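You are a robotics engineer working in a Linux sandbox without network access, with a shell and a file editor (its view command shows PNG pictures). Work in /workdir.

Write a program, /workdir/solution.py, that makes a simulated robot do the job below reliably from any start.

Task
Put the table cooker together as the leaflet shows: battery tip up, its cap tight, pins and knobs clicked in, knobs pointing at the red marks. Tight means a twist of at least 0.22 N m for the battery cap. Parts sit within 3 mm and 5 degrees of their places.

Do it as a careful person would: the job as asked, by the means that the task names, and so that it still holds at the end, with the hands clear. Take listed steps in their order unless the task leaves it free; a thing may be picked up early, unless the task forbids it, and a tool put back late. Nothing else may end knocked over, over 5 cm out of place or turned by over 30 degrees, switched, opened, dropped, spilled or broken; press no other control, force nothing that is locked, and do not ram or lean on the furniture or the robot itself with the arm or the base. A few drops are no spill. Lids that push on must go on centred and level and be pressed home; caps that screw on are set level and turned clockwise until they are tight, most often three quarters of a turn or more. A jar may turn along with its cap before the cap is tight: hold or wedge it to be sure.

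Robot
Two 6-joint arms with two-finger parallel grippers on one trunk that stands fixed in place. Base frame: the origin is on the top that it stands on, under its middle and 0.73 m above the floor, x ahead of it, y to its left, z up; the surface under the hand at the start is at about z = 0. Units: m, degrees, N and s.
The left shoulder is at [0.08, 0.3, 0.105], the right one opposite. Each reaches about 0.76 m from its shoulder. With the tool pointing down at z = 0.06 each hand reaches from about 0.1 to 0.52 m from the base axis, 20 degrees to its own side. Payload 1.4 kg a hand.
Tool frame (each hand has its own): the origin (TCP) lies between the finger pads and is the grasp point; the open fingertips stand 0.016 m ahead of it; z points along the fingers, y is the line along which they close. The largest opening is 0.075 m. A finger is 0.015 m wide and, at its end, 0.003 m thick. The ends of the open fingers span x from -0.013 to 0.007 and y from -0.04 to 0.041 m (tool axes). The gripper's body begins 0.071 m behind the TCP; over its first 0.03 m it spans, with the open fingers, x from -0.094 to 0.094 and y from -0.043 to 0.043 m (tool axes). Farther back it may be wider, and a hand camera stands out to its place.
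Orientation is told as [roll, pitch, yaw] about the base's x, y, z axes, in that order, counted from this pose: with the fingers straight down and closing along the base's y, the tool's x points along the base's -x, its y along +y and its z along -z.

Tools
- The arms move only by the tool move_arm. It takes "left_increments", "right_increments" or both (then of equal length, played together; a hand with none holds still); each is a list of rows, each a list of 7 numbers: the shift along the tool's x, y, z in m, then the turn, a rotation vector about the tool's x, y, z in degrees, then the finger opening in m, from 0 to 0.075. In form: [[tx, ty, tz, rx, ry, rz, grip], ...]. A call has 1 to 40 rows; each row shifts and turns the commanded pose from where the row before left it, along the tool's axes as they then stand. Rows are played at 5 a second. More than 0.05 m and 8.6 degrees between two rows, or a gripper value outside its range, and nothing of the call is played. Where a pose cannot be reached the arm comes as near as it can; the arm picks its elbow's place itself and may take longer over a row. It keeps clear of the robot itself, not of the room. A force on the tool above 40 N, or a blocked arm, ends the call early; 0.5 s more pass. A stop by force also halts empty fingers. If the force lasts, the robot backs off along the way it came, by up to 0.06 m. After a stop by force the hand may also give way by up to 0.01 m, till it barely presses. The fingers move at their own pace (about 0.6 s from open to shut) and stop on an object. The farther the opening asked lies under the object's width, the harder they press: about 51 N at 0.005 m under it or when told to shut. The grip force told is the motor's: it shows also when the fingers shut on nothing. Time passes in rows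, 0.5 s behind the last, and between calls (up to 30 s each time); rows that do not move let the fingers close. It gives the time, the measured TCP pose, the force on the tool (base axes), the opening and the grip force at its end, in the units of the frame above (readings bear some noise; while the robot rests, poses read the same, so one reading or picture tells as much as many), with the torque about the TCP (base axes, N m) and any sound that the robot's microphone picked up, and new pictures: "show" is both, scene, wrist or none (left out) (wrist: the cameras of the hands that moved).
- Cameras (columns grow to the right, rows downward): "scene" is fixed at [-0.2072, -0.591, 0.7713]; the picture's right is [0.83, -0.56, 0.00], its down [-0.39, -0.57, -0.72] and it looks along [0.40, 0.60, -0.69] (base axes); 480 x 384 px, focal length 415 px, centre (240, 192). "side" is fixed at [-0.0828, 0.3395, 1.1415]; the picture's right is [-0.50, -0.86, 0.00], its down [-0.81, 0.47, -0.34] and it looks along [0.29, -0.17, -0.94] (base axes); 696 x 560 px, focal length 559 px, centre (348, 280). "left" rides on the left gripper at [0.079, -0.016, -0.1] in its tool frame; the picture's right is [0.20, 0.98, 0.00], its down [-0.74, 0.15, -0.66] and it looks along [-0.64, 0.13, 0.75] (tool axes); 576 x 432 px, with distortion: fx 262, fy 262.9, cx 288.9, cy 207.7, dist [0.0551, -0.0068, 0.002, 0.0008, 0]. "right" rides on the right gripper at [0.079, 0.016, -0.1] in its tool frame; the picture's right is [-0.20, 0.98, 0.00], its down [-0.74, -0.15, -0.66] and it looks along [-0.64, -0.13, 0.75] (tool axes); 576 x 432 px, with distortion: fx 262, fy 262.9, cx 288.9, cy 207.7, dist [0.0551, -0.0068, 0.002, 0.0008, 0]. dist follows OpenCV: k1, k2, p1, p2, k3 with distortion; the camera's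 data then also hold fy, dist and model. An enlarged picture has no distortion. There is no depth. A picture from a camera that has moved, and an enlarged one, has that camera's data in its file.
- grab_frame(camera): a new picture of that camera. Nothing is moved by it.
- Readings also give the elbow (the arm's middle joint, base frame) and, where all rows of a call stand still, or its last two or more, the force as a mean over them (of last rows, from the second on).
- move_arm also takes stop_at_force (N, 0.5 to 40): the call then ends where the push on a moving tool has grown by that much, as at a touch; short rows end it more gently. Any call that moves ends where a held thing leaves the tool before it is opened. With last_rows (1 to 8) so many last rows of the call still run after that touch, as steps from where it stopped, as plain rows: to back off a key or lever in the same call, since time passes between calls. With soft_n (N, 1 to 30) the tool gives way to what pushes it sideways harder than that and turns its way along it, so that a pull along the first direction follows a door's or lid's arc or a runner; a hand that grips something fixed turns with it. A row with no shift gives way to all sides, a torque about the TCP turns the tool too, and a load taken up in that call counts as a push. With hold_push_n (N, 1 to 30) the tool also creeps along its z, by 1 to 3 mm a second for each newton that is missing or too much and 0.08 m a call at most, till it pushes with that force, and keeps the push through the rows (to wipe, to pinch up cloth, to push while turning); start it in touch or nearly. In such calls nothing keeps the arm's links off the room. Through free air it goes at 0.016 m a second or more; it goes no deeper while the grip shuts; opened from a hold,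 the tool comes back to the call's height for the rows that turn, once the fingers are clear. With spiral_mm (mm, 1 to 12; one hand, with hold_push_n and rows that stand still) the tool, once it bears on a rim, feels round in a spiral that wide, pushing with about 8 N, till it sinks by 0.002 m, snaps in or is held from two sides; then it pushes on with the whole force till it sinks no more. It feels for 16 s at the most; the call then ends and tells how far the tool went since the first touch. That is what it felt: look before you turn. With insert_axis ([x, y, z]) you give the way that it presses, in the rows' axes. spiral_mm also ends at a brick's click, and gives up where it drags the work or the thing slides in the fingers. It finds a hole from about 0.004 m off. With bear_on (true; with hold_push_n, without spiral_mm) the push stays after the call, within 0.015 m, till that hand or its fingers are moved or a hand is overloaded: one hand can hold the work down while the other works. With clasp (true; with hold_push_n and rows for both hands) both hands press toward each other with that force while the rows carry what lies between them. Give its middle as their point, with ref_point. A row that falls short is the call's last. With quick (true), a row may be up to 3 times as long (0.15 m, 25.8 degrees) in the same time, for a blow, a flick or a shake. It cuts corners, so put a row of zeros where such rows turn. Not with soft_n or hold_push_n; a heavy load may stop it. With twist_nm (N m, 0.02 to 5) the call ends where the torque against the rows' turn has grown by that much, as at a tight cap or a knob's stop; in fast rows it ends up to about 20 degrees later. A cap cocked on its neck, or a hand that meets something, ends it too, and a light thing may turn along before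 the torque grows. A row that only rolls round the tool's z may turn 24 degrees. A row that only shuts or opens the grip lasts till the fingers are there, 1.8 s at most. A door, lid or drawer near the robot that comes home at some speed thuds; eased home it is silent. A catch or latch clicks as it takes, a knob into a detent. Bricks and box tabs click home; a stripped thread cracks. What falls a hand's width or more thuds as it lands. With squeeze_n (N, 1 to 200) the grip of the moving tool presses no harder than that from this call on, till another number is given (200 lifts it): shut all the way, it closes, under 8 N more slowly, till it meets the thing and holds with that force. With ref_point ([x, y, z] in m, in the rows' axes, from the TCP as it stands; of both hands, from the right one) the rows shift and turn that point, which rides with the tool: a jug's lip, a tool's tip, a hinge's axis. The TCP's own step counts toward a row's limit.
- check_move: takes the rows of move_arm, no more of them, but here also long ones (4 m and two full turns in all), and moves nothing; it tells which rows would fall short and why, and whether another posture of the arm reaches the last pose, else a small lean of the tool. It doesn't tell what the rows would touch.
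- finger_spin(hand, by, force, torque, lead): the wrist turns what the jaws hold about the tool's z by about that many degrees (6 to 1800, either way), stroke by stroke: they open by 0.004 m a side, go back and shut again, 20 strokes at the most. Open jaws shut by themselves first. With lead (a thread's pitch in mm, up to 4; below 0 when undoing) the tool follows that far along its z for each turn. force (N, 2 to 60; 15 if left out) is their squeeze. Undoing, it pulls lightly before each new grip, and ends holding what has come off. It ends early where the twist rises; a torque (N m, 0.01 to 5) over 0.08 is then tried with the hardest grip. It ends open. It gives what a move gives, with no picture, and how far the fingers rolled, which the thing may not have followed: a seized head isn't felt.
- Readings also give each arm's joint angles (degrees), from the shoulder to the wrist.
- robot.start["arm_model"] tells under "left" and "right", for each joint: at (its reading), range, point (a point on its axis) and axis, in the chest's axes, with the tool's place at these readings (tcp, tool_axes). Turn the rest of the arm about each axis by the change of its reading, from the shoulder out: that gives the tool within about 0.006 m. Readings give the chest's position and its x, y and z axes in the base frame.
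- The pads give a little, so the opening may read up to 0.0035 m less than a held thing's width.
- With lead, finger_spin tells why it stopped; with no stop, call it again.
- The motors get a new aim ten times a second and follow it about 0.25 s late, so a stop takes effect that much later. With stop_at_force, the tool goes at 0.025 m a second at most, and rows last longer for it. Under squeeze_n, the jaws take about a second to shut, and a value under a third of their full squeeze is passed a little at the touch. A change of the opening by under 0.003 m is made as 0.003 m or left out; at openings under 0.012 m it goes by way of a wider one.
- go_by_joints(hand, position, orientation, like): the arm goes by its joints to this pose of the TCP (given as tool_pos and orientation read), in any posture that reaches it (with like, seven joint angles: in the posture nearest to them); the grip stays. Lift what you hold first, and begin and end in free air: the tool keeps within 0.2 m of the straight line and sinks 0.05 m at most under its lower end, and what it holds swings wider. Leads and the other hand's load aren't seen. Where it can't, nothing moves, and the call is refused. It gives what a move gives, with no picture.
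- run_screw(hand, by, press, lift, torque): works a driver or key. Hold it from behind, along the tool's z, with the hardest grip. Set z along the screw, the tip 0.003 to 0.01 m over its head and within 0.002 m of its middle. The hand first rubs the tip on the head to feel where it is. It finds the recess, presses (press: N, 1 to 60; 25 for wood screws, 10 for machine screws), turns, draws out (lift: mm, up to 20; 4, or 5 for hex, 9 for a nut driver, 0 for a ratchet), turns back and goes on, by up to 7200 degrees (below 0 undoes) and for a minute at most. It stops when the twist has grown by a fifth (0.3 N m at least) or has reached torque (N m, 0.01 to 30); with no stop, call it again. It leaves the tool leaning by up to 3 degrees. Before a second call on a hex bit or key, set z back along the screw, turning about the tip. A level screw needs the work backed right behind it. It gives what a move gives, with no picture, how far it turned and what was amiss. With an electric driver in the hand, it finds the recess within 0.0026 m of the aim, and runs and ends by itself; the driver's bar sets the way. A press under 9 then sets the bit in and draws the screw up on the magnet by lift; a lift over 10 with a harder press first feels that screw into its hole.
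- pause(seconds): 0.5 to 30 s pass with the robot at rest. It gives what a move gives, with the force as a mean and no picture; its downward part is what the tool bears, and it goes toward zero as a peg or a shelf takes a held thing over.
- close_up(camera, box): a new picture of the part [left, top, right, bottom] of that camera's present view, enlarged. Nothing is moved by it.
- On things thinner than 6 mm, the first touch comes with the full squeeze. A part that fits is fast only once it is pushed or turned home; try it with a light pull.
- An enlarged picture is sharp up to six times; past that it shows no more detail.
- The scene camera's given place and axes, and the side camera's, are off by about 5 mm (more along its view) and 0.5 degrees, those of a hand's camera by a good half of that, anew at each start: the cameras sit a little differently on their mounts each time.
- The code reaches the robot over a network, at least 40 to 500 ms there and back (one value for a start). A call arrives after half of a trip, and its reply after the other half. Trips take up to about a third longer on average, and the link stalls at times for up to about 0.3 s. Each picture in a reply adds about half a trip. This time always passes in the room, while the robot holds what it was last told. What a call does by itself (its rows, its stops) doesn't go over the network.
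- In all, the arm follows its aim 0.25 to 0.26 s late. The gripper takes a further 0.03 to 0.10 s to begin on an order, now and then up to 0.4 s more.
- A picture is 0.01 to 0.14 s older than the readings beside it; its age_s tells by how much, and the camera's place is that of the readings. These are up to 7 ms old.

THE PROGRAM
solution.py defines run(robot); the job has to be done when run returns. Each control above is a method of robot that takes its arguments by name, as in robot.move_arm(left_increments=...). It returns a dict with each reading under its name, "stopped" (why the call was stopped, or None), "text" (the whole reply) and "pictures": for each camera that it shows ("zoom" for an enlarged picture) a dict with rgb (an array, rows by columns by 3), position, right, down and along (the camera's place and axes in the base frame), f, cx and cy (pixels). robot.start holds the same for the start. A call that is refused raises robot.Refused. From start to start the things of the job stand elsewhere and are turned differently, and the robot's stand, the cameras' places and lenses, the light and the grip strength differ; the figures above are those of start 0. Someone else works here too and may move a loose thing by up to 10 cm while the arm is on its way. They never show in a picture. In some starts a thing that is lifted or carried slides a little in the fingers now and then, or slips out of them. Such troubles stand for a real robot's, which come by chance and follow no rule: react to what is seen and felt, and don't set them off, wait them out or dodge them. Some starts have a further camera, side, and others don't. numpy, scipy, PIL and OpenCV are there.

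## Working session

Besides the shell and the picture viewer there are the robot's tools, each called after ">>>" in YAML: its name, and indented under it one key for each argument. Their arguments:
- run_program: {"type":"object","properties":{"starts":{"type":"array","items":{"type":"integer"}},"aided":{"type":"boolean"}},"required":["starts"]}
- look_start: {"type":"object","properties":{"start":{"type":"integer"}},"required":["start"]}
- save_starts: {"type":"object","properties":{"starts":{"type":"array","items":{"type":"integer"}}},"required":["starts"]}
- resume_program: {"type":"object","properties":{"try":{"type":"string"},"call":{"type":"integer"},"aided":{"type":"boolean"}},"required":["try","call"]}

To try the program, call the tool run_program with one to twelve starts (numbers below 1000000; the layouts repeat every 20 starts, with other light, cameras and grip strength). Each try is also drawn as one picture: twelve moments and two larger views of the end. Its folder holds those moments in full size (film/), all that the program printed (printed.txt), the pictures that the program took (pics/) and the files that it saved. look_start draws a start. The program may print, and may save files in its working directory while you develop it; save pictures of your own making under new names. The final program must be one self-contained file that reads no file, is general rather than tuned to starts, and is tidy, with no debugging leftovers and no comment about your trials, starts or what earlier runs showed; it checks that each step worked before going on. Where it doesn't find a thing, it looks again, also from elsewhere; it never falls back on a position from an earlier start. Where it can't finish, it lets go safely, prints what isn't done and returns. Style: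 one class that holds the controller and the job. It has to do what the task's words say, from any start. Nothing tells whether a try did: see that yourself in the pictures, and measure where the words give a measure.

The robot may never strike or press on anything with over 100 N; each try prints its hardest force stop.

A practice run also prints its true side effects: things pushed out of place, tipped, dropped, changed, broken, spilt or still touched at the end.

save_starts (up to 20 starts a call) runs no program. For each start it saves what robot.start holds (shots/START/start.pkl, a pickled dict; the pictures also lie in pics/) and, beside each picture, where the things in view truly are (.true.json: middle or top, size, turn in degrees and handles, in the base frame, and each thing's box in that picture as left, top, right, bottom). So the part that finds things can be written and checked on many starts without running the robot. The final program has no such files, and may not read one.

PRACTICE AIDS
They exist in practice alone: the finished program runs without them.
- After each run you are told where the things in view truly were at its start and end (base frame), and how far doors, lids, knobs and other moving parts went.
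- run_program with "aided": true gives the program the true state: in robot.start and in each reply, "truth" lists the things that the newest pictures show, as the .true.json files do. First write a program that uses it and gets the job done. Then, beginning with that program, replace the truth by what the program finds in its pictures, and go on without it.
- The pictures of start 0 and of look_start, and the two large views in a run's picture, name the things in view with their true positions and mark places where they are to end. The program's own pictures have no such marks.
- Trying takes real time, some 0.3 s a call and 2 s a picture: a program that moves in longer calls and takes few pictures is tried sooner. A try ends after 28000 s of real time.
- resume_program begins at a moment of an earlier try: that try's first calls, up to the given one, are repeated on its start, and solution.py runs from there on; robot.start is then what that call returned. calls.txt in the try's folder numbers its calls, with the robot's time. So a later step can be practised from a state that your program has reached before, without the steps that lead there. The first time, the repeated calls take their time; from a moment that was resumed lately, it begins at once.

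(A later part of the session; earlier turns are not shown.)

```bash
cd /workdir/dev; cat src/4_vision.py src/5_colour.py
```

```text
# ---------------------------------------------------------------- pictures

def told_pose(picture):
    u, _, v = np.linalg.svd(np.c_[picture['right'], picture['down'], picture['along']])
    return pose(u @ v, picture['position'])


def make_view(picture, T, wood=None):
    """A picture with its lens and the camera's pose T."""
    tones = np.log(picture['rgb'].astype(np.float32) + 20)
    return Record(rgb=picture['rgb'], tones=tones, T=T, size=np.array(tones.shape[1::-1]),
                  f=np.array([picture['f'], picture.get('fy') or picture['f']]),
                  centre=np.array([picture['cx'], picture['cy']]), dist=picture.get('dist'),
                  blurred={}, wood=wood, labels=None)


def project(view, points):
    """Pixels of points in the camera's frame."""
    depth = np.maximum(points[..., 2], .4 * norm(points[..., :2], axis=-1) + 1e-6)
    x, y = points[..., 0] / depth, points[..., 1] / depth
    if view.dist is not None:
        k1, k2, p1, p2, k3 = view.dist
        r = x * x + y * y
        gain = 1 + np.minimum(r, 3) * (k1 + np.minimum(r, 3) * (k2 + np.minimum(r, 3) * k3))
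        x, y = x * gain + 2 * p1 * x * y + p2 * (r + 2 * x * x), y * gain + p1 * (r + 2 * y * y) + 2 * p2 * x * y
    return view.centre + view.f * np.stack([x, y], -1)


def unproject(view, pixels):
    """Rays through pixels, in the camera's frame."""
    rays = np.ones(np.shape(pixels)[:-1] + (3,))
    rays[..., :2] = (pixels - view.centre) / view.f
    for _ in range(6):
        rays[..., :2] += .9 * (pixels - project(view, rays)) / view.f
    return rays


def inside(view, pixels, border=0):
    return ((pixels > border) & (pixels < view.size - border)).all(-1)


def sample(image, pixels):
    grid = np.atleast_3d(pixels).reshape(-1, pixels.shape[-2], 2).astype(np.float32) - .5
    values = cv2.remap(image, grid[..., 0], grid[..., 1], cv2.INTER_LINEAR, borderMode=cv2.BORDER_REPLICATE)
    return values.reshape(pixels.shape[:-1] + image.shape[2:])


def on_level(view, pixels, z):
    """Where the rays through pixels meet the level z."""
    rays = unproject(view, pixels) @ view.T[:3, :3].T
    return view.T[:3, 3] + rays * (z - view.T[2, 3]) / np.minimum(rays[..., 2:], -1e-3)


def smoothed(view, sigma):
    if sigma not in view.blurred:
        view.blurred[sigma] = cv2.GaussianBlur(view.tones, (0, 0), sigma)
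    return view.blurred[sigma]


def model_edges(view, solids, T, scenery, spacing, border=4):
    """Pixels, normals, edge numbers and pose derivatives of the edges that show of solids at T."""
    eye, to_camera = apply(inv(T), view.T[:3, 3]), inv(view.T) @ T
    step = spacing * max(box_distance(*bounds(solids), eye), .08) / view.f[0]
    P, tangents, numbers = outline(solids, eye, step)
    keep = inside(view, project(view, apply(to_camera, P)), border)
    keep[keep] = in_sight([(solids, T), *scenery], apply(T, P[keep]), view.T[:3, 3])
    P, tangents, seen = P[keep], tangents[keep], apply(to_camera, P[keep])
    pixels = project(view, seen)
    G = np.stack([project(view, seen + 1e-5 * axis) - pixels for axis in to_camera[:3, :3].T], -1) / 1e-5
    normals = np.einsum('nij,nj->ni', G, tangents)[:, ::-1] * [-1, 1]
    normals /= norm(normals, axis=1)[:, None] + 1e-9
    g = np.einsum('ni,nij->nj', normals, G)
    return Record(pixels=pixels, normals=normals, numbers=numbers[keep], J=np.c_[g, np.cross(P, g)], points=P)


def picture_edges(view, edges, width):
    """Offsets and strengths of the four likeliest picture edges along each model normal."""
    steps = np.arange(-int(3 * width) - 5, int(3 * width) + 6)
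    lines = edges.pixels[:, None] + steps[:, None] * edges.normals[:, None]
    aside = edges.normals[:, None, ::-1] * [1, -1]
    tones = sum(sample(smoothed(view, .7 if width < 3 else 1.2), lines + a * aside) for a in (-1.5, 0, 1.5))
    slope = norm(tones[:, 2:] - tones[:, :-2], axis=2) / 6
    a, b, c = slope[:, :-2], slope[:, 1:-1], slope[:, 2:]
    peak = (b > a) & (b >= c)
    offsets = steps[2:-2] + np.where(peak, .5 * (a - c) / np.minimum(a - 2 * b + c, -1e-9), 0)
    strengths = peak * b * b / (b * b + .025 ** 2)
    best = np.argsort(-strengths * np.exp(-.12 * (offsets / width) ** 2), 1)[:, :4]
    return np.take_along_axis(offsets, best, 1), np.take_along_axis(strengths, best, 1)


def rival_edges(edges, spacing):
    """Offsets along each normal of other model edges that run alongside."""
    near = cKDTree(edges.pixels).query(edges.pixels, min(16, len(edges.pixels)))[1]
    D, n = edges.pixels[near] - edges.pixels[:, None], edges.normals[:, None]
    alongside = ((edges.numbers[near] != edges.numbers[:, None]) & (abs((edges.normals[near] * n).sum(2)) > .9)
                 & (abs(D[..., 0] * n[..., 1] - D[..., 1] * n[..., 0]) < .6 * spacing))
    offsets = np.where(alongside, (D * n).sum(2), 1e3)
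    return np.take_along_axis(offsets, np.argsort(abs(offsets), 1)[:, :3], 1)


def fit(view, solids, T, prior, doubt, scenery=(), widths=(8, 5, 3, 2, 1.3, 1), spacing=6):
    """Move solids from T onto the picture's edges, given a prior pose and its covariance."""
    weight = inv(doubt)
    for width in widths:
        edges = model_edges(view, solids, T, scenery, spacing)
        if len(edges.pixels) < 12:
            return Record(T=T, score=0, doubt=doubt)
        offsets, strengths = picture_edges(view, edges, width)
        rivals, J, step, pull = rival_edges(edges, spacing), edges.J, np.zeros(6), weight @ offset(prior, T)
        for _ in range(8):
            misses = offsets - (J @ step)[:, None]
            own = np.exp(-.5 * (misses / width) ** 2)
            others = np.exp(-.5 * ((misses[..., None] - rivals[:, None]) / width) ** 2).sum(2)
            votes = strengths * own / (own + others + .3)
            total = votes.sum(1) + 1e-12
            weighted = J.T * np.minimum(total, .8) / (2 * width * width)
            step = np.linalg.solve(weighted @ J + weight, weighted @ ((votes * offsets).sum(1) / total) - pull)
        T = nudge(T, step)
    return Record(T=T, score=(strengths * own).max(1).mean(), doubt=inv(weighted @ J + weight))


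def slide(view, solids, T, reach, scenery=(), cell=3, count=1):
    """The best (score, pose) pairs among sideways shifts of up to reach pixels."""
    edges = model_edges(view, solids, T, scenery, 2 * cell, -reach // 2)
    if len(edges.pixels) < 12:
        return []
    small = cv2.resize(smoothed(view, .6 * cell), None, fx=1 / cell, fy=1 / cell, interpolation=cv2.INTER_AREA)
    gx, gy = cv2.Sobel(small, -1, 1, 0) / 8, cv2.Sobel(small, -1, 0, 1) / 8
    xx, yy, xy = (gx * gx).sum(2), (gy * gy).sum(2), (gx * gy).sum(2)
    r = int(reach / cell) + 1
    fields = [np.pad(g / (xx + yy + .02 ** 2), 2 * r + 2) for g in (xx - yy, 2 * xy, .3 * (xx + yy))]
    scores = np.zeros((2 * r + 1, 2 * r + 1), np.float32)
    for (u, v), (a, b) in zip((edges.pixels / cell).astype(int) + r + 2, edges.normals):
        window = np.s_[v:v + 2 * r + 1, u:u + 2 * r + 1]
        scores += fields[0][window] * (a * a - b * b) + fields[1][window] * (2 * a * b) + fields[2][window]
    peaks = np.argwhere(scores == cv2.dilate(scores, np.ones((5, 5))))
    middle, found = edges.pixels.mean(0), []
    for v, u in sorted(peaks, key=lambda i: -scores[tuple(i)])[:count]:
        rays = unproject(view, np.array([middle, middle + cell * np.array([u - r, v - r])]))
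        moved = view.T @ swing(*rays) @ inv(view.T) @ T
        found.append((scores[v, u] / len(edges.pixels), moved))
    return found


COLOURS = ('wood', 'light', 'dark', 'brass', 'copper', 'red', 'blue', 'brown')


def shades(view):
    """Brightness, redness and blueness of each pixel."""
    tones = np.log(cv2.GaussianBlur(view.rgb.astype(np.float32), (0, 0), 1) + 4)
    return np.stack([tones.mean(2), tones[..., 0] - tones[..., 1], tones[..., 2] - tones[..., 1]], -1)


def wood_shade(views):
    """The shade of the table top as one camera shows it."""
    S = np.vstack([shades(view)[::4, ::4].reshape(-1, 3) for view in views])
    return np.median(S[(S[:, 0] > 3.8) & (abs(S[:, 1] - .3) < .18) & (abs(S[:, 2] + .5) < .28)], 0)


def colours(view):
    """For each pixel its index in COLOURS, judged against the table top."""
    if view.labels is None:
        bright, red, blue = np.moveaxis(shades(view) - view.wood, -1, 0)
        warm = red + .55 * blue
        wood = ((abs(blue) < .12) & (abs(warm) < .06) & (bright > -.8)).astype(np.float32)
        window = (int(.35 * view.f[0]) | 1,) * 2
        bright = bright - cv2.blur(bright * wood, window) / (cv2.blur(wood, window) + .003)
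        view.labels = np.select(
            [(warm > .3) & (blue > -.6 * warm + .2), (warm > .15) & (red > .22), (blue < -.3) & (warm < -.1),
             blue > .6, (bright < -.35) & (blue > .14), blue > .16, warm > .055],
            [5, 4, 3, 6, 2, 1, 7]).astype(np.uint8)
    return view.labels


def colour_at(view, pixels):
    u, v = np.moveaxis(np.clip(pixels, 0, view.size - 1).astype(int), -1, 0)
    return colours(view)[v, u]


def corners(solids, T):
    return apply(T, list(product(*zip(*bounds(solids)))))


def likeness(view, solids, T, scenery=()):
    """How well the picture's colours match solids at T, from 0 to 1."""
    frame = project(view, apply(inv(view.T), corners(solids, T)))
    low, high = np.maximum(frame.min(0) - 3, 0), np.minimum(frame.max(0) + 3, view.size)
    if (high - low).min() < 4:
        return 0
    pixels = np.stack(np.meshgrid(*np.linspace(low, high, 44).T), -1).reshape(-1, 2)
    eye, ends = view.T[:3, 3], apply(view.T, 2 * unproject(view, pixels))
    hits = [cast(S, apply(inv(U), eye), (ends - eye) @ U[:3, :3]) for S, U in [(solids, T), *scenery]]
    depths, which = np.array([t for t, _ in hits]), hits[0][1]
    wanted = np.array([COLOURS.index(s.colour) if s.colour else -1 for s in solids] + [-1])[which]
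    own, bare = (wanted >= 0) & (depths.argmin(0) == 0), depths.min(0) == 1
    if own.sum() < 20:
        return 0
    found = colour_at(view, pixels)
    spill = (found[bare] == np.bincount(wanted[own]).argmax()).sum()
    return (found == wanted)[own].sum() / (own.sum() + spill)


def blobs(view, mask):
    """Middle, least and greatest width of each patch of the mask that has wood around it."""
    mask = cv2.morphologyEx(mask.astype(np.uint8), cv2.MORPH_OPEN, np.ones((2, 2)))
    found = []
    for contour in cv2.findContours(cv2.dilate(mask, np.ones((3, 3))), cv2.RETR_CCOMP, cv2.CHAIN_APPROX_NONE)[0]:
        pixels = contour[:, 0] + .5
        if -cv2.contourArea(contour, True) < 35:
            continue
        outward = pixels - pixels.mean(0)
        around = pixels + 4 * outward / (norm(outward, axis=1)[:, None] + 1e-9)
        bare = ((colour_at(view, around) == 0) & inside(view, around)).mean()
        (x, y), sides, _ = cv2.minAreaRect((on_level(view, pixels, 8 * MM)[:, :2] / MM).astype(np.float32))
        centre, sides = np.array([x, y, 8]) * MM, np.sort(sides) * MM
        away = norm(centre - view.T[:3, 3])
        if bare > .2 and away < min(.6, 1.7 * view.T[2, 3]):
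            found.append(Record(centre=centre, width=sides[0] - 1.5 * away / view.f[0], length=sides[1], bare=bare))
    return found


def grid(xs, ys, step, z=0):
    x, y = np.meshgrid(np.arange(*xs, step), np.arange(*ys, step), indexing='ij')
    return np.stack([x, y, np.full_like(x, z)], -1)


def spot_large(view, solids, count=4):
    """Likely poses of a big flat-topped thing, from its top's outline and colour."""
    step, top = 4 * MM, solids[0]
    pixels = project(view, apply(inv(view.T), cells := grid((-.1, .75), (-.3, .85), step, top.high[2])))
    shown = inside(view, pixels, 2).astype(np.float32)
    tones = cv2.GaussianBlur(sample(smoothed(view, .7), pixels), (0, 0), 1.2)
    gx, gy = cv2.Sobel(tones, -1, 0, 1) / 8, cv2.Sobel(tones, -1, 1, 0) / 8
    xx, yy, xy = (gx * gx).sum(2), (gy * gy).sum(2), (gx * gy).sum(2)
    fields = [shown * g / (xx + yy + .02 ** 2) for g in (xx - yy, 2 * xy)]
    fields.append(shown * (colour_at(view, pixels) == COLOURS.index(top.colour)))
    middle = (top.low + top.high) / 2 * [1, 1, 0]
    points, tangents, _ = outline(solids, middle + 9 * Z + MM * X, step / 2)
    fill = grid(*np.c_[top.low, top.high][:2], step).reshape(-1, 3)
    r, found = int(norm(top.high - middle) / step) + 3, []
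    for R in turn(2, np.arange(-180, 180, 4) * DEG):
        a, b = apply(R, tangents)[:, :2].T
        scores = 0
        for field, where, value in zip(fields, (points, points, fill), (b * b - a * a, -2 * a * b, .5)):
            kernel = np.zeros((2 * r + 1,) * 2, np.float32)
            np.add.at(kernel, tuple((apply(R, where - middle)[:, :2] / step + r + .5).astype(int).T),
                      value / len(where))
            scores = scores + cv2.filter2D(field, -1, kernel, borderType=cv2.BORDER_CONSTANT)
        best = np.unravel_index(scores.argmax(), scores.shape)
        found.append((scores[best], shift(*cells[best][:2]) @ R @ pose(p=-middle)))
    chosen = []
    for _, T in sorted(found, key=lambda f: -f[0]):
        if all(norm(offset(U, T) * [30, 30, 30, 0, 0, 4]) > 1 for U in chosen):
            chosen.append(T)
    return chosen[:count]


def ball_gap(balls, others):
    """Distance of each ball from the nearest of the others."""
    gap = box_distance((others[:, :3] - others[:, 3:]).min(0), (others[:, :3] + others[:, 3:]).max(0), balls[:, :3])
    near = gap < .08
    gap[near] = (norm(balls[near, None, :3] - others[:, :3], axis=2) - others[:, 3]).min(1)
    return gap - balls[:, 3]


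def clear_of_balls(balls, points, eye):
    """Which points no ball hides from the eye."""
    rays, centres = points - eye, balls[:, :3] - eye
    length, along = (rays * rays).sum(1)[:, None], rays @ centres.T
    t = np.clip(along / length, 0, 1)
    return ((centres * centres).sum(1) - 2 * t * along + t * t * length > balls[:, 3] ** 2).all(1)
```

```bash
cd /workdir/dev; cat src/6_class.py
```

```text
# ---------------------------------------------------------------- the room

CELLS = grid((-.14, .86), (-.6, .92), 5 * MM)
POLE = np.vstack([beads((0, 0, 10), (0, 0, 60), 58), beads((-25, 0, 100), (-160, 0, 640), 34)])
BASE_PLATES = [block(box((22, 98), (y - 103, y + 103), (0, 8)), 'dark') for y in (300, -300)]
PARK = np.radians([15, -30, 95, 80, 0, 0])
DETOUR = 2.5
RECOGNISED = .52
JOINT_WEIGHT = np.array([1, 1, 1, .6, .5, .4])


WALLS = [block(box((0, 2e3), (-3e3, 1e3), (0, 2e3))), block(box((-2e3, 1e3), (0, 2e3), (0, 2e3)))]
TABLE_DEPTH, LEAFLET_WIDTH = .8, .42


def leaflet_shape(foot, ys):
    """A leaflet and its stand, from the x of its foot and the y of its sides."""
    return block([(foot / MM + x, y / MM, z) for y in ys for x, z in ((0, 0), (149, 257), (160, 257), (170, 0))])


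def find_corner(blue, seen):
    """The corner between the front and the left wall, from where the table's hue ends."""
    steps = [(np.roll(blue, -1, k) - np.roll(blue, 1, k)) * np.roll(seen, -1, k) * np.roll(seen, 1, k) for k in (0, 1)]
    places, found = np.arange(.55, .9, MM), []
    for R in turn(2, np.arange(-6, 6, .25) * DEG):
        along = np.moveaxis(CELLS @ R[:3, :3], -1, 0)
        lines = [cv2.GaussianBlur(np.histogram(a, places, weights=np.tanh(step / .08))[0], (1, 0), 1, sigmaY=3).ravel()
                 for a, step in zip(along, steps)]
        found.append((np.max(lines, 1), R @ shift(*places[np.argmax(lines, 1)])))
    strengths, corner = max(found, key=lambda f: f[0].sum())
    return corner if strengths.min() > 3 else None


def find_leaflets(paper, corner, cooker):
    """The leaflet behind the cooker, and whatever hides the front wall's foot at the table's far end."""
    cells, width = grid((-.3, -.05), (-1.4, 0), 5 * MM), round(LEAFLET_WIDTH / (5 * MM))
    paper = on_chart(paper, apply(corner, cells.reshape(-1, 3))).reshape(cells.shape[:2]).astype(np.float32)
    kernel = np.zeros((11, width + 12), np.float32)
    kernel[:3, 6:-6], kernel[3:, 6:-6], kernel[3:, :6], kernel[3:, -6:] = -1, 3 / 8, -3 / 8, -3 / 8
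    match = cv2.filter2D(paper - .5, -1, kernel, anchor=(6, 3), borderType=cv2.BORDER_CONSTANT)
    behind = abs(cells[..., 1] + LEAFLET_WIDTH / 2 - (inv(corner) @ cooker)[1, 3]) < .15
    row, column = np.unravel_index((match * behind).argmax(), match.shape)
    foot, side = cells[row, column, :2] - 2.5 * MM
    far = cells[0, np.argmax(np.cumsum(paper[row + 2:, :column + 1].mean(0) - .75)), 1]
    return [leaflet_shape(foot, (side, side + LEAFLET_WIDTH)), leaflet_shape(foot, (-2, far))]


def on_chart(values, points):
    """The values of the cells under the points."""
    index = ((points - CELLS[0, 0])[:, :2] / (5 * MM)).round().astype(int)
    return values[tuple(np.clip(index, 0, np.array(values.shape) - 1).T)]


def without(things, others):
    return [thing for thing in things if not any(thing is other for other in others)]


def read_joints(reply, side):
    R = Rotation.from_euler('xyz', reply[side + '_orientation'], degrees=True).as_matrix()
    return inverse(SHOULDER[side], pose(R, reply[side + '_tool_pos']) @ DOWN)[0]


def interpolate(start, end, stride, angle):
    """Postures from start to end, so close that hand and wrist move by stride and turn by angle."""
    *_, wrist, tool = links(np.eye(4), np.linspace(start, end, 9))
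    steps = offset(tool[:-1], tool[1:])
    count = 8 * max(norm(steps[:, :3], axis=1).max() / stride, norm(steps[:, 3:], axis=1).max() / angle,
                    norm(np.diff(wrist[:, :3, 3], axis=0), axis=1).max() / stride)
    return np.linspace(start, end, int(count) + 2)


class CookerJob:
    """The controller of both arms and the job that it does."""

    def __init__(self, robot):
        self.robot, self.reply = robot, robot.start
        self.random = np.random.default_rng(1)
        self.arms = [self.new_arm(side) for side in SHOULDER]
        self.left, self.right = self.arms
        self.cooker, self.rack = [Record(name=kind, kind=kind, T=None, seen=[], done=True) for kind in ('cooker', 'rack')]
        self.parts = [Record(name=kind, kind=kind, seat=shift(x * MM, y * MM, z * MM) @ turn(2, angle * DEG), T=None,
                             last=None, merit=0, done=False, setbacks=np.zeros((2, len(GRASPS[kind]), 1)))
                      for kind, x, y, z, angle in STEPS]
        self.wide_views, self.examined, self.snapped, self.cap_tight = [], [], False, False
        self.room = Record(T=shift(.6, .54), solids=WALLS + [leaflet_shape(-.21, (-2, 0))], screens=[])
        self.chart, self.clutter, self.headroom, self.daring = np.zeros(CELLS.shape), None, .115, 0

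    def new_arm(self, side):
        reading, picture = read_joints(self.reply, side), self.reply['pictures'][side]
        mount = inv(forward(SHOULDER[side], reading)) @ told_pose(picture)
        return Record(side=side, home=reading, reading=reading, aim=reading, zero=np.zeros(6), sag=np.zeros(6), grip=OPEN,
                      told_root=SHOULDER[side], root=SHOULDER[side], told_mount=mount, mount=mount,
                      lens=make_view(picture, mount), wood=None,
                      park=PARK * [1 if side == 'left' else -1, 1, 1, 1, 1, 1],
                      part=None, hold=None, anchor=None, grasp=None, barred=[], cooker_sights=[], finger_sights=[])

    # ------------------------------------------------------------ readings and pictures

    def call(self, control, **arguments):
        try:
            reply = getattr(self.robot, control)(**arguments)
        except self.robot.Refused as refusal:
            raise RuntimeError(f'{control} was refused: {refusal}') from None
        if 'left_tool_pos' in reply:
            self.reply = reply
            for arm in self.arms:
                arm.reading = read_joints(reply, arm.side)
        self.snapped |= any(sound in str(reply.get('heard')) for sound in ('snap', 'click'))
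        return reply

    def joints(self, arm):
        return arm.reading + arm.zero

    def tool(self, arm):
        return forward(arm.root, self.joints(arm))

    def opening(self, arm):
        return self.reply[arm.side + '_opening']

    def other(self, arm):
        return self.right if arm is self.left else self.left

    def picture(self, arm, points=None):
        """A view from the hand's camera, enlarged round the points if there are any."""
        if points is None:
            picture = self.call('grab_frame', camera=arm.side)['pictures'][arm.side]
        else:
            size = arm.lens.size
            pixels = np.clip(project(arm.lens, apply(inv(self.tool(arm) @ arm.mount), points)), 0, size)
            half = size * np.clip((np.ptp(pixels, axis=0) / size).max() / 2, 1 / 12, .5)
            middle = np.clip((pixels.min(0) + pixels.max(0)) / 2, half, size - half)
            frame = np.r_[middle - half, middle + half].round().astype(int).tolist()
            picture = self.call('close_up', camera=arm.side, box=frame)['pictures']['zoom']
        arm.reading = inverse(arm.told_root, told_pose(picture) @ inv(arm.told_mount))[0]
        view = make_view(picture, self.tool(arm) @ arm.mount, arm.wood)
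        view.arm, view.reading = arm, arm.reading
        return view

    # ------------------------------------------------------------ what is in the way

    def things(self, skip=()):
        """All that is known to stand on the table or to sit on the cooker."""
        placed = [thing for thing in (self.cooker, self.rack, *self.parts) if thing.T is not None]
        return without(placed, [*skip, *(arm.part for arm in self.arms)])

    def scenery(self, arm, skip=()):
        """Solids and poses of the things, the hand and what it holds."""
        tool = self.tool(arm)
        found = [(SHAPES[thing.kind], thing.T) for thing in self.things(skip)]
        found.append((finger_shapes(self.opening(arm)) + [PALM], tool))
        if arm.part and without([arm.part], skip):
            found.append((SHAPES[arm.part.kind], tool @ arm.hold))
        return found

    def arm_balls(self, arm, q=None):
        frames = links(arm.root, self.joints(arm) if q is None else q)
        return np.concatenate([place_balls(T, balls) for T, balls in zip(frames, LINK_BALLS)], -2)

    def robot_balls(self, arm):
        """The pole and the other arm."""
        other = self.other(arm)
        fingers = place_balls(self.tool(other), np.array([[-.015, 0, -.02, .06]]))
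        return np.vstack([POLE, np.vstack([self.arm_balls(other), fingers]) + [0, 0, 0, .02]])

    def gaps(self, arm, q, opening, load=None, skip=()):
        """For postures and each ball of links, fingers, hand and load: its gap to anything, and its height."""
        frames = links(arm.root, q)
        hand = hand_balls(opening) if load is None else np.vstack([hand_balls(opening), load])
        balls = np.concatenate([place_balls(T, B) for T, B in zip(frames, LINK_BALLS[:-1] + [hand])][:0:-1], 1)
        flat = balls.reshape(-1, 4)
        gap = np.minimum(self.room_at(flat[:, :3], skip) - flat[:, 3], ball_gap(flat, self.robot_balls(arm)))
        gap = gap.reshape(len(q), -1)
        gap[:, -1] = np.minimum(gap[:, -1], own_gap(frames, hand))
        for barred in arm.barred:
            gap[:, -1] = np.minimum(gap[:, -1], .15 * (norm((q - barred) * JOINT_WEIGHT, axis=1) - .2))
        return gap, (balls[..., 2] - balls[..., 3])[:, :-len(LINK_BALLS[1])]

    def clearance(self, arm, q, opening, load=None, skip=()):
        """For each posture, the least gap to anything and the least height over the table."""
        return [values.min(1) for values in self.gaps(arm, q, opening, load, skip)]

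    def room_at(self, points, skip=()):
        """How far points are from the room and from all that stands on the table."""
        gap = np.minimum(distance(self.room.solids, apply(inv(self.room.T), points)), distance(BASE_PLATES, points))
        for thing in self.things(skip):
            span = corners(SHAPES[thing.kind], thing.T)
            away = box_distance(span.min(0), span.max(0), points)
            near = away < np.minimum(gap, .08)
            if near.any():
                away[near] = distance(SHAPES[thing.kind], apply(inv(thing.T), points[near]))
            gap = np.minimum(gap, away)
        if self.clutter is not None:
            gap = np.minimum(gap, np.hypot(on_chart(self.clutter, points), np.maximum(points[:, 2] - .07, 0)))
        return gap

    def load(self, arm):
        return place_balls(arm.hold, SKINS[arm.part.kind]) if arm.part else None

    # ------------------------------------------------------------ moving

    def rows(self, arm, aims):
        """The increments that take the commanded pose through joint postures."""
        poses = forward(arm.told_root, np.vstack([arm.aim, aims]))
        steps = offset(poses[:-1], poses[1:])
        return np.c_[steps[:, :3], steps[:, 3:] / DEG, np.full(len(steps), arm.grip)].tolist()

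    def play(self, arm, aims, **options):
        """Command a row of joint postures; tells whether they all ran."""
        aims = np.clip(aims, JOINT_MIN, JOINT_MAX)
        for first in range(0, len(aims), 40):
            batch = aims[first:first + 40]
            reply = self.call('move_arm', **{arm.side + '_increments': self.rows(arm, batch)}, **options)
            fell_short = 'out of reach' in reply['text'] and abs(arm.reading - batch[-1]).max() > 5 * DEG
            arm.aim = arm.reading if reply['stopped'] or fell_short else batch[-1]
            if reply['stopped'] or fell_short:
                return False
        return True

    def in_reach(self, arm, aims):
        """Ask whether the arm would follow postures; the first that it would not is barred from now on."""
        aims = np.array(aims)[np.unique(np.linspace(0, len(aims) - 1, 40).round().astype(int))]
        text = self.call('check_move', **{arm.side + '_increments': self.rows(arm, aims)})['text']
        short = re.search(r'short: row (\d+)', text)
        if short:
            arm.barred.append(aims[int(short[1]) - 1] + arm.zero)
        return not short

    def realign(self, arm):
        """Give the commanded pose anew as a whole, since increments let it drift."""
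        T = forward(arm.told_root, arm.aim)
        angles = Rotation.from_matrix((T @ inv(DOWN))[:3, :3]).as_euler('xyz', degrees=True)
        with suppress(RuntimeError):
            self.call('go_by_joints', hand=arm.side, position=T[:3, 3].tolist(), orientation=angles.tolist(),
                      like=self.reply[arm.side + '_joint angles'])

    def move(self, arm, aims, **options):
        if not self.play(arm, aims, **options):
            raise RuntimeError(f'the {arm.side} arm was held up: {self.reply["stopped"] or "out of reach"}')

    def paced(self, arm, postures):
        """Aims along straight joint paths through true postures, slowing at each."""
        aims = [arm.aim]
        for q in postures:
            end = q - arm.zero + arm.sag
            count = int(1.3 * len(interpolate(aims[-1], end, .04, 7.5 * DEG))) + 1
            pace = np.minimum(np.minimum(np.arange(count) + 1, count - np.arange(count)), max(count / 5, 1))
            aims += list(aims[-1] + (end - aims[-1]) * (np.cumsum(pace) / pace.sum())[:, None])
        return aims[1:]

    def route(self, arm, goal):
        """Postures on a free way to the goal: the shortest through a lazily checked road map."""
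        start, opening, load = self.joints(arm), max(self.opening(arm), arm.grip), self.load(arm)
        ends = np.array([start, goal])
        end_gaps, end_heights = self.clearance(arm, ends, opening, load)
        end_points = forward(arm.root, ends)[:, :3, 3]

        def free(q):
            gap, height = self.clearance(arm, q, opening, load)
            away = norm((forward(arm.root, q)[:, None, :3, 3] - end_points)[..., :2], axis=2)
            return ((gap > np.minimum((end_gaps - 2 * MM - .2 * abs(end_gaps) + .2 * away).min(1), .018))
                    & (height > np.minimum((end_heights - 2 * MM + .6 * away).min(1), self.headroom)))

        nodes, checked = ends, {}
        for scatter in (0, .2, .35, .6, .9, .9):
            if scatter:
                mix = self.random.choice([0, 1, .3, .5, .7], (70, 1))
                fresh = start + mix * (goal - start) + scatter * self.random.normal(size=(70, 6))
                fresh[:, 1:4] += (PARK - fresh)[:, 1:4] * self.random.uniform(0, scatter, (70, 1))
                fresh = np.clip(fresh, JOINT_MIN + 3 * DEG, JOINT_MAX - 3 * DEG)
                nodes = np.vstack([nodes, fresh[self.well_posed(arm, fresh) & free(fresh)]])
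            lengths = norm((nodes[:, None] - nodes) * JOINT_WEIGHT, axis=2) + .15
            for _ in range(120):
                for edge in [edge for edge, ok in checked.items() if not ok]:
                    lengths[edge] = lengths[edge[::-1]] = 0
                before, path = dijkstra(lengths, indices=1, return_predecessors=True)[1], [0]
                if before[0] < 0:
                    break
                while path[-1] != 1:
                    path.append(before[path[-1]])
                for edge in zip(path, path[1:]):
                    if edge not in checked:
                        q = interpolate(*nodes[list(edge)], .012, 6 * DEG)
                        checked[edge] = self.well_posed(arm, q).all() and free(q[::4]).all() and free(q).all()
                    if not checked[edge]:
                        break
                else:
                    return nodes[path[1:]]
        raise RuntimeError(f'no free way for the {arm.side} arm')

    def lead(self, arm, force):
        """How far the joints must be led for the hand or its load to push straight down."""
        return force * push_lead(arm.root, self.joints(arm), arm.hold[:3, 3] if arm.part else np.zeros(3))

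    def aims_for(self, arm, tools, slack, force=0.):
        """Aims through tool poses, each joint led by a multiple of its dead band that slack gives for the postures."""
        q, room = self.postures(arm, tools)
        if room.min() < -3 * DEG:
            raise RuntimeError(f'the {arm.side} arm does not reach that far')
        aims = q - arm.zero + arm.sag + slack(q) * dead_band(q[-1]) + self.lead(arm, force)
        return np.vstack([interpolate(arm.aim, aims[0], .03, 7 * DEG)[1:-1], aims])

    def sweep(self, arm, tools, force=0., **options):
        """Go smoothly through tool poses, with each joint led ahead of its friction; tells whether all rows ran."""
        def ahead(q):
            pace = np.gradient(q, axis=0)
            return np.tanh(4 * pace / (abs(pace).max(0) + .02 * DEG))
        return self.play(arm, self.aims_for(arm, tools, ahead, force), **options)

    def jiggle(self, arm, tools, sizes, force=0.):
        """Go through tool poses with a slight shake that frees the joints."""
        self.move(arm, self.aims_for(arm, tools, lambda q: shake(sizes), force), quick=True)

    def ease(self, arm, target, speed=.02, rows=11, force=0.):
        """Go straight to a tool pose with a shake that dies away over so many rows."""
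        start = forward(arm.root, arm.aim + arm.zero - arm.sag)
        way = offset(start, target)
        count = int(max(norm(way[:3]) / (.2 * speed), norm(way[3:]) / (2 * DEG))) + 1
        tools = nudge(start, way * np.minimum(np.arange(1, count + rows + 2) / count, 1)[:, None])
        self.jiggle(arm, tools, np.r_[np.full(count, 2.5), np.linspace(2.5, 1.1, rows), 0], force)

    def settle(self, arm, target, tolerance, tries=3):
        """Bring the tool, or the part in it, to rest within a tolerance, learning how the joints sag."""
        goal, point = inverse(arm.root, target)[0], arm.hold if arm.part else np.eye(4)
        for _ in range(tries):
            self.ease(arm, target, speed=.04)
            error = offset(self.tool(arm) @ point, target @ point)
            miss = ((target - self.tool(arm)) @ point)[:3, 3]
            arm.sag = np.clip(arm.sag + .6 * (goal - self.joints(arm)), -DEG, DEG)
            if max(norm(miss * [1, 1, .4]), .04 * norm(error[3:])) < tolerance:
                break
        return error

    def set_grip(self, arm, opening):
        arm.grip = opening
        self.move(arm, [arm.aim])

    def well_posed(self, arm, q):
        """Which postures the arm will really take when it is told their tool poses."""
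        again, room = inverse(arm.root, forward(arm.root, q))
        return (room > -4 * DEG) & (abs(again - q).max(-1) < 1e-4)

    def travel(self, arm, goal, rest=2, beyond=()):
        """Go to a posture with the other arm out of the way, if the tool poses beyond it are in reach as well."""
        self.park(self.other(arm))
        self.realign(arm)
        self.make_way(arm, goal, rest, [inverse(arm.root, T)[0] - arm.zero for T in beyond])

    def make_way(self, arm, goal, rest=0, beyond=()):
        for _ in range(4):
            aims = self.paced(arm, self.route(arm, goal))
            if self.in_reach(arm, [*aims, *beyond]):
                return self.move(arm, aims + aims[-1:] * rest)
            if norm((arm.barred[-1] - goal) * JOINT_WEIGHT) < .25:
                break
        raise RuntimeError(f'the {arm.side} arm cannot get there')

    def parked(self, arm):
        return abs(self.joints(arm) - arm.park).max() < 6 * DEG

    def park(self, arm):
        if not self.parked(arm):
            self.make_way(arm, arm.park)

    def postures(self, arm, tools):
        """True joint angles for tool poses, and the room left at the joint limits."""
        q, room = inverse(arm.root, tools)
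        return q, np.minimum(room + 3 * DEG, np.minimum(q - arm.zero - JOINT_MIN, JOINT_MAX - q + arm.zero).min(-1))
```

```bash
cd /workdir/dev; cat src/7_survey.py src/8_search.py
```

```text
    # ------------------------------------------------------------ viewpoints

    def viewpoints(self, arm, targets, near, far, steep=40, count=60):
        """Free postures from which the camera sees one of the targets clear of the hand."""
        uniform, tries = self.random.uniform, 6000
        target = targets[self.random.integers(len(targets), size=tries)]
        rise = np.arcsin(uniform(np.sin(steep * DEG), 1, tries))
        eye = (pose(p=target) @ turn(2, uniform(-np.pi, np.pi, tries)) @ turn(1, np.pi / 2 + rise)
               @ shift(z=-uniform(near, far, tries)) @ turn(2, uniform(-np.pi, np.pi, tries))
               @ turn(0, uniform(-24, -8, tries) * DEG) @ turn(1, uniform(-15, 15, tries) * DEG))
        q, room = self.postures(arm, eye @ inv(arm.mount))
        good = np.flatnonzero(room > 4 * DEG)[:3 * count]
        if len(good):
            gap, height = self.clearance(arm, q[good], arm.grip, self.load(arm))
            good = good[(gap > .02) & (height > self.headroom)][:count]
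        return q[good], eye[good]

    def visit(self, arm, q):
        """Go to a viewpoint; tells whether the arm got there."""
        with suppress(RuntimeError):
            self.travel(arm, q, 5)
            return True
        return False

    def visible(self, arm, q, points, skip=(), screened=True):
        """Which points the hand's camera shows in a posture."""
        tool = forward(arm.root, q)
        eye = tool @ arm.mount
        shown = inside(arm.lens, project(arm.lens, apply(inv(eye), points)), 4)
        scenery = [(SHAPES[thing.kind], thing.T) for thing in self.things(skip)]
        scenery += [(finger_shapes(arm.grip) + [PALM], tool), (BASE_PLATES, np.eye(4))]
        if screened:
            scenery.append((self.room.screens, self.room.T @ shift(y=.008)))
        shown[shown] = in_sight(scenery, points[shown], eye[:3, 3])
        balls = np.vstack([self.robot_balls(arm), self.arm_balls(arm, q)[:-len(LINK_BALLS[-1])]])
        shown[shown] = clear_of_balls(balls, points[shown], eye[:3, 3])
        return shown

    # ------------------------------------------------------------ calibration

    def find_large(self, view, solids, slack):
        """Search a whole picture for the cooker or the rack; slack is the camera's doubt in degrees."""
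        best = Record(score=0)
        for T in spot_large(view, solids):
            doubt = spread(8, (slack, slack, 5)) + spread(2, slack, inv(T) @ view.T)
            found = fit(view, solids, T, T, doubt, widths=(7, 5, 3, 2, 1.2), spacing=4)
            found.score *= np.sqrt(likeness(view, solids, found.T))
            best = max(best, found, key=lambda f: f.score)
        return best

    def glimpse_cooker(self):
        """A first idea of the cooker's place, from the fixed cameras."""
        found = []
        for camera in ('scene', 'side'):
            if camera in self.robot.start['pictures']:
                picture = self.call('grab_frame', camera=camera)['pictures'][camera]
                view = make_view(picture, told_pose(picture))
                view.wood = wood_shade([view])
                found.append(self.find_large(view, SHAPES['cooker'], .6))
        best = max(found, key=lambda f: f.score)
        self.cooker.T = upright(best.T) if best.score > .3 else None

    def calibrate(self, arm):
        """Look at the cooker and the fingers from varied postures, to learn the arm's true geometry."""
        solids, visited = SHAPES['cooker'], [self.joints(arm)]
        marks = grid((-.08, .09), (-.16, .08), .04, TOP * MM + MM).reshape(-1, 3)
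        for _ in range(14):
            if len(arm.cooker_sights) == 6:
                return
            known = self.cooker.T is not None
            targets = apply(self.cooker.T, marks) if known else grid((.2, .5), (0, .4), .05).reshape(-1, 3)
            q, _ = self.viewpoints(arm, targets[[len(targets) // 2]], .2, .3 if arm is self.left else .5, 35)
            novelty = norm(q[:, None] - visited, axis=2).min(1)
            shown = np.array([self.visible(arm, p, targets).mean() for p in q])
            visited.append(q[np.argmax(np.minimum(novelty, 1.6) * np.minimum(shown, .85) ** 2)])
            if not self.visit(arm, visited[-1]):
                continue
            wide = self.wide_view(arm)
            self.sight_fingers(arm, wide)
            found = self.sight_cooker(arm, wide)
            if found:
                arm.cooker_sights.append((wide.reading, inv(wide.T) @ found.T, found.doubt))
                self.solve_calibration(found.T)
        if len(arm.cooker_sights) < 4:
            raise RuntimeError(f'the {arm.side} camera cannot make out the cooker')

    def wide_view(self, arm):
        view = self.picture(arm)
        self.wide_views.append(view)
        arm.wood = view.wood = wood_shade([v for v in self.wide_views if v.arm is arm][:6])
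        return view

    def sight_fingers(self, arm, view):
        """Measure where the camera sits on the hand from the outline of the open fingers."""
        solids, T = finger_shapes(OPEN), self.tool(arm)
        for _, start in slide(view, solids, T, 12, cell=2):
            found = fit(view, solids, start, T, spread(3, .3, arm.mount), widths=(4, 3, 2, 1.5, 1, 1), spacing=4)
            if found.score > .65:
                arm.finger_sights.append((inv(view.T) @ found.T, found.doubt))

    def sight_cooker(self, arm, view):
        """The cooker's pose as a camera that is not yet calibrated sees it."""
        solids, hand = SHAPES['cooker'], self.scenery(arm)[-1:]
        best = Record(score=0)
        if self.cooker.T is not None:
            doubt = spread(10, 2) + spread(5, 4, inv(self.cooker.T) @ view.T)
            for _, T in slide(view, solids, self.cooker.T, 42, hand, count=2):
                found = fit(view, solids, T, self.cooker.T, doubt, hand, (10, 7, 5, 3, 2, 1.2), 4)
                best = max(best, found, key=lambda f: f.score)
        if best.score < .6:
            best = self.find_large(view, solids, 3)
            if best.score < .3:
                return None
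        close = self.picture(arm, corners(solids, best.T))
        found = fit(close, solids, best.T, best.T, spread(10, 3), hand, (4, 3, 2, 1.3, 1, 1))
        found.T = view.T @ inv(close.T) @ found.T
        view.reading = close.reading
        return found if found.score > .55 else None

    def solve_calibration(self, seen):
        """Fit the joints' zeros, the mounts of cameras and arms and the cooker's place to all sights so far."""
        guess = upright(seen)
        per_arm = np.repeat([.6 * DEG, 2.3 * DEG, 3 * MM, .3 * DEG, 2.5 * MM, .6 * DEG], [3, 3, 3, 3, 3, 2])
        scale = np.r_[.1, .1, .2, per_arm, per_arm]

        def geometry(arm, zero, mount, home_error, lean):
            # The readings are nearly right about where the hand stands in its home posture.
            root = nudge(arm.told_root, np.r_[0, 0, 0, lean, 0])
            drift = (forward(root, arm.home + zero) - forward(arm.told_root, arm.home))[:3, 3]
            return zero, nudge(arm.told_mount, mount), pose(p=home_error - drift) @ root

        def unpack(x):
            x = x * scale
            return guess @ shift(*x[:2]) @ turn(2, x[2]), [
                geometry(arm, *np.split(own, [6, 12, 15])) for arm, own in zip(self.arms, x[3:].reshape(2, -1))]

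        def stacked(sights, slack):
            *values, T, doubt = map(np.array, zip(*sights))
            doubt = doubt + [spread(*slack, inv(U)) for U in T]
            return *values, T, inv(np.linalg.cholesky(doubt))

        cooker_sights = [a.cooker_sights and stacked(a.cooker_sights, (.5, .15)) for a in self.arms]
        finger_sights = [a.finger_sights and stacked(a.finger_sights, (.1, .02)) for a in self.arms]

        def misfit(x):
            cooker, arms = unpack(x)
            residuals = [x]
            for arm, (zero, mount, root), of_cooker, of_fingers in zip(self.arms, arms, cooker_sights, finger_sights):
                if of_cooker:
                    readings, T, whiten = of_cooker
                    error = offset(T, inv(forward(root, readings + zero) @ mount) @ cooker)
                    residuals.append((whiten @ error[..., None]).ravel())
                if of_fingers:
                    T, whiten = of_fingers
                    residuals.append((whiten @ offset(T, inv(mount))[..., None]).ravel())
            return np.concatenate(residuals)

        solution = least_squares(misfit, 0 * scale, loss='soft_l1', f_scale=2)
        self.cooker.T, arms = unpack(solution.x)
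        for arm, geometry in zip(self.arms, arms):
            arm.zero, arm.mount, arm.root = geometry
        return solution.fun[len(scale):]

    def prepare(self):
        """Draw both hands in and up, then calibrate both arms."""
        for arm in self.arms:
            self.move(arm, self.paced(arm, [np.r_[arm.reading[0], PARK[1:]], arm.park]))
        self.glimpse_cooker()
        for arm in self.arms:
            self.calibrate(arm)

    # ------------------------------------------------------------ finding the things

    def open_table(self, view, screened=True):
        """Mask of the pixels in which nothing that is known hides the table."""
        pixels = grid((1.5, view.size[0]), (1.5, view.size[1]), 3)[..., :2]
        points = on_level(view, pixels, 3 * MM).reshape(-1, 3)
        free = apply(inv(self.room.T), points)[:, 0] > (-TABLE_DEPTH if self.room.screens else -.74)
        free[free] = self.visible(view.arm, view.reading + view.arm.zero, points[free], screened=screened)
        free = cv2.erode(free.reshape(pixels.shape[:2]).T.astype(np.uint8), np.ones((3, 3)))
        return cv2.resize(free, view.size, interpolation=cv2.INTER_NEAREST)

    def add_to_chart(self, view):
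        """Enter a wide view in the chart of the table; tells how sharply it shows each cell, and which are wood."""
        rays = CELLS - view.T[:3, 3]
        pixels = project(view, rays @ view.T[:3, :3])
        shown = inside(view, pixels, 4) & (sample(self.open_table(view, False), pixels) > 0)
        sharpness = shown * -rays[..., 2] / norm(rays, axis=2) ** 3 * .3 ** 2
        wood, blue = colour_at(view, pixels) == 0, sample(shades(view)[..., 2], pixels) - view.wood[2]
        self.chart += sharpness[..., None] ** 2 * np.stack([np.ones_like(blue), wood, blue], -1)
        return sharpness, wood

    def redraw_chart(self):
        """Chart all wide views anew; tells which cells are still worth a look."""
        self.chart[:], interest = 0, 1
        for view in self.wide_views:
            view.T = forward(view.arm.root, view.reading + view.arm.zero) @ view.arm.mount
            sharpness, wood = self.add_to_chart(view)
            interest = interest * np.exp(-3 * sharpness * cv2.erode(wood.astype(np.uint8), np.ones((3, 3))))
        return interest

    def measure_room(self):
        """Find the walls and the leaflets in the chart."""
        weight = self.chart[..., 0] + 1e-9
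        corner = find_corner(self.chart[..., 2] / weight, weight > 1e-4)
        if corner is not None:
            paper = np.where(weight > 1e-4, 1 - self.chart[..., 1] / weight, .8)
            self.room.T, self.room.screens = corner, WALLS + find_leaflets(paper, corner, self.cooker.T)

    def measure_clutter(self):
        """For each cell, the distance to what stands on the table and is no part of the job."""
        self.redraw_chart()
        self.measure_room()
        self.room.solids = self.room.screens or self.room.solids
        weight, wood, _ = np.moveaxis(self.chart, -1, 0)
        strange, cells = (weight > .01) & (wood < .15 * weight), CELLS.reshape(-1, 3)
        for solids, T in [(self.room.solids, self.room.T)] + [(SHAPES[t.kind], t.T) for t in self.things()]:
            strange &= (distance(solids, apply(inv(T), cells)) > .022).reshape(strange.shape)
        strange &= CELLS[..., 0] > self.room.T[0, 3] - TABLE_DEPTH
        strange = cv2.morphologyEx(strange.astype(np.uint8), cv2.MORPH_OPEN, np.ones((4, 4)))
        self.clutter = (np.minimum(cv2.distanceTransform(1 - strange, cv2.DIST_L2, 5), 99) - 1) * 5 * MM

    def missing(self):
        return [part for part in self.parts if part.T is None]

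    def survey(self):
        """Find the walls, the rack, all parts and what else stands about."""
        interest = self.redraw_chart()
        self.measure_room()
        self.search(interest + .02, self.parts)
        self.measure_clutter()
        self.wide_views, self.headroom = [], .075

    def search(self, interest, wanted):
        """Go from view to view, the most promising first, until the wanted parts are found."""
        arm, self.examined = self.left if self.parked(self.right) else self.right, []
        for _ in range(36):
            if self.room.screens and all(part.T is not None for part in wanted):
                return
            x, y, _ = np.moveaxis(CELLS @ self.room.T[:3, :3] - self.room.T[:3, 3] @ self.room.T[:3, :3], -1, 0)
            worth = interest / (1 + (norm(CELLS - self.cooker.T[:3, 3], axis=2) / .6) ** 8)
            worth *= (x < 0) & (y < 0) & (x > -TABLE_DEPTH) if self.room.screens else 1
            arm, q = self.best_view(worth, arm)
            if not self.visit(arm, q):
                continue
            view = self.wide_view(arm)
            sharpness, wood = self.add_to_chart(view)
            if self.clutter is None:
                self.measure_room()
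            self.name_blobs(view)
            interest = interest * np.exp(-np.where(wood, 3, .8) * np.minimum(sharpness, 1))

    def best_view(self, worth, busy):
        """The arm and posture that show the most of the cells that are worth a look."""
        cells = CELLS.reshape(-1, 3)
        cells = cells[self.random.choice(len(cells), 1500, p=worth.ravel() / worth.sum())] + 2 * MM * Z
        cells = cells[in_sight([(SHAPES[t.kind], t.T) for t in self.things()] + [(BASE_PLATES, np.eye(4))]
                               + [(self.room.screens, self.room.T)], cells, 9 * Z)][:250]
        options = []
        for arm in self.arms:
            for q, eye in zip(*self.viewpoints(arm, cells, .2, .45, 45, 25)):
                rays = cells - eye[:3, 3]
                gain = self.visible(arm, q, cells) @ np.minimum(-rays[:, 2] ** 3 / norm(rays, axis=1) ** 5 * .1, 1)
                options.append((gain * (1 if arm is busy else .6), arm, q))
        return max(options, key=lambda option: option[0])[1:]

    def name_blobs(self, view):
        """Take a closer look at the unknown patches of colour that may be missing parts."""
        labels, found = np.where(self.open_table(view), colours(view), 0), []
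        if self.rack.T is None and (labels == COLOURS.index('brown')).sum() > 300:
            self.find_rack(view)
        for group in (['brass', 'blue'], ['copper', 'red'], ['dark'], ['light'], ['light', 'dark']):
            for blob in blobs(view, np.isin(labels, [COLOURS.index(c) for c in group])):
                blob.kinds = {kind for kind, (colour, width) in LOOKS.items() if colour in group
                              and .7 * width < blob.width < 1.3 * width + 7 * MM and blob.length < 1.5 * width + .06}
                found.append(blob)
        for blob in sorted(found, key=lambda blob: -blob.bare):
            wanted = blob.kinds & {part.kind for part in self.missing()}
            earlier = [seen_in is view for place, kinds, seen_in in self.examined
                       if wanted <= kinds and norm(place - blob.centre) < .3 * blob.width + 8 * MM]
            if wanted and not any(earlier) and len(earlier) < 3:
                box = blob.centre + (.6 * blob.length + .015) * np.vstack([np.eye(3), -np.eye(3)])
                found = self.identify(self.picture(view.arm, box), blob.centre, blob.kinds)
                self.examined.append((blob.centre, set(LOOKS) if found else blob.kinds, view))
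                if found:
                    self.note(found.kind, laid_down(found.kind, found.T), found.merit)

    def note(self, kind, T, merit):
        """Enter a find; of two finds in one place the better one stands."""
        for thing in self.things():
            if overlap(thing, Record(kind=kind, T=T)):
                if thing.done or thing.merit > merit:
                    return
                thing.T = None
        for part in [part for part in self.missing() if part.kind == kind][:1]:
            part.T, part.merit = T, merit

    def find_rack(self, view):
        rough = self.find_large(view, FULL_RACK, .5)
        if rough.score > .3:
            starts = rough.T @ shift(np.arange(-1, 2) * RACK_PITCH)
            close = self.picture(view.arm, np.vstack([corners(FULL_RACK, T) for T in starts]))
            found = max((fit(close, FULL_RACK, T, upright(T), spread((9, 9, 2), (.7, .7, 4)), self.scenery(view.arm),
                             (7, 5, 3, 2, 1.3, 1)) for T in starts), key=lambda f: f.score)
            ends = apply(found.T, [(x, 0, .06) for x in 2.3 * RACK_PITCH * np.array([-1, 1])])
            if found.score > .62 and self.visible(view.arm, self.joints(view.arm), ends).all():
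                self.rack.T = upright(found.T)
                for part in self.things([self.cooker, self.rack]):
                    part.T = None if overlap(part, self.rack) else part.T
                for T in self.rack.T @ RACK_SLOTS:
                    self.note('pot rest', T, 1)

    def identify(self, view, centre, kinds):
        """Which of the kinds of part lies at the centre, and how."""
        pixel, finds = project(view, apply(inv(view.T), centre)), []
        for kind in sorted(kinds):
            middles = apply(poses := lying_poses(kind), middle_of(kind)[None])[:, 0]
            guesses = [pose(p=on_level(view, pixel, middle[2]) - middle) @ T for T, middle in zip(poses, middles)]
            reach = .1 * LOOKS[kind][1] + .012
            finds.append(self.match(view, kind, guesses, reach, self.scenery(view.arm), first_sight=True))
        best = max(finds, key=lambda found: found.merit)
        whole = inside(view, project(view, apply(inv(view.T) @ best.T, SKINS[best.kind][:, :3]))).mean()
        return best if best.merit > (.6 if best.kind in PINS else .52) and whole > .75 else None

    def match(self, view, kind, guesses, reach, scenery, doubt=None, first_sight=False):
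        """The best fit of a part within reach of the guessed poses; by default it rests at their height."""
        solids, middle, eye = SHAPES[kind], middle_of(kind), view.T[:3, 3]
        scale = view.f[0] / norm(apply(guesses[0], middle) - eye)
        widths = np.maximum((7, 5, 3, 2, 1.5, 1.3), scale * (.35 if kind == 'cap' else .15) * MM)
        starts = [(score, T, guess) for guess in guesses
                  for score, T in slide(view, solids, guess, reach * scale, scenery, count=1 + (len(guesses) < 3))]
        best = Record(kind=kind, T=guesses[0], score=0, merit=0)
        for _, T, guess in sorted(starts, key=lambda start: -start[0])[:4]:
            old, ray = apply(guess, middle), apply(T, middle) - eye
            if doubt is None:
                T = pose(p=eye + ray * (old - eye)[2] / ray[2] - old) @ guess
                slack = spread((10, 10, 8 if first_sight and kind in PINS else 2.5), (.7, .7, 15),
                               inv(T) @ pose(p=apply(T, middle)))
                slack += spread(0, (3, 3, 0), pose(p=middle)) * (kind in PINS)
                found = fit(view, solids, T, T, slack, scenery, widths)
            else:
                found = fit(view, solids, pose(p=eye + ray - old) @ guess, guess, doubt, scenery, widths)
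            found.kind, found.T = kind, unturned(kind, found.T, guess)
            found.merit = found.score * np.sqrt(max(likeness(view, solids, found.T, scenery), 0 if first_sight else .6))
            best = max(best, found, key=lambda f: f.merit)
        return best
```

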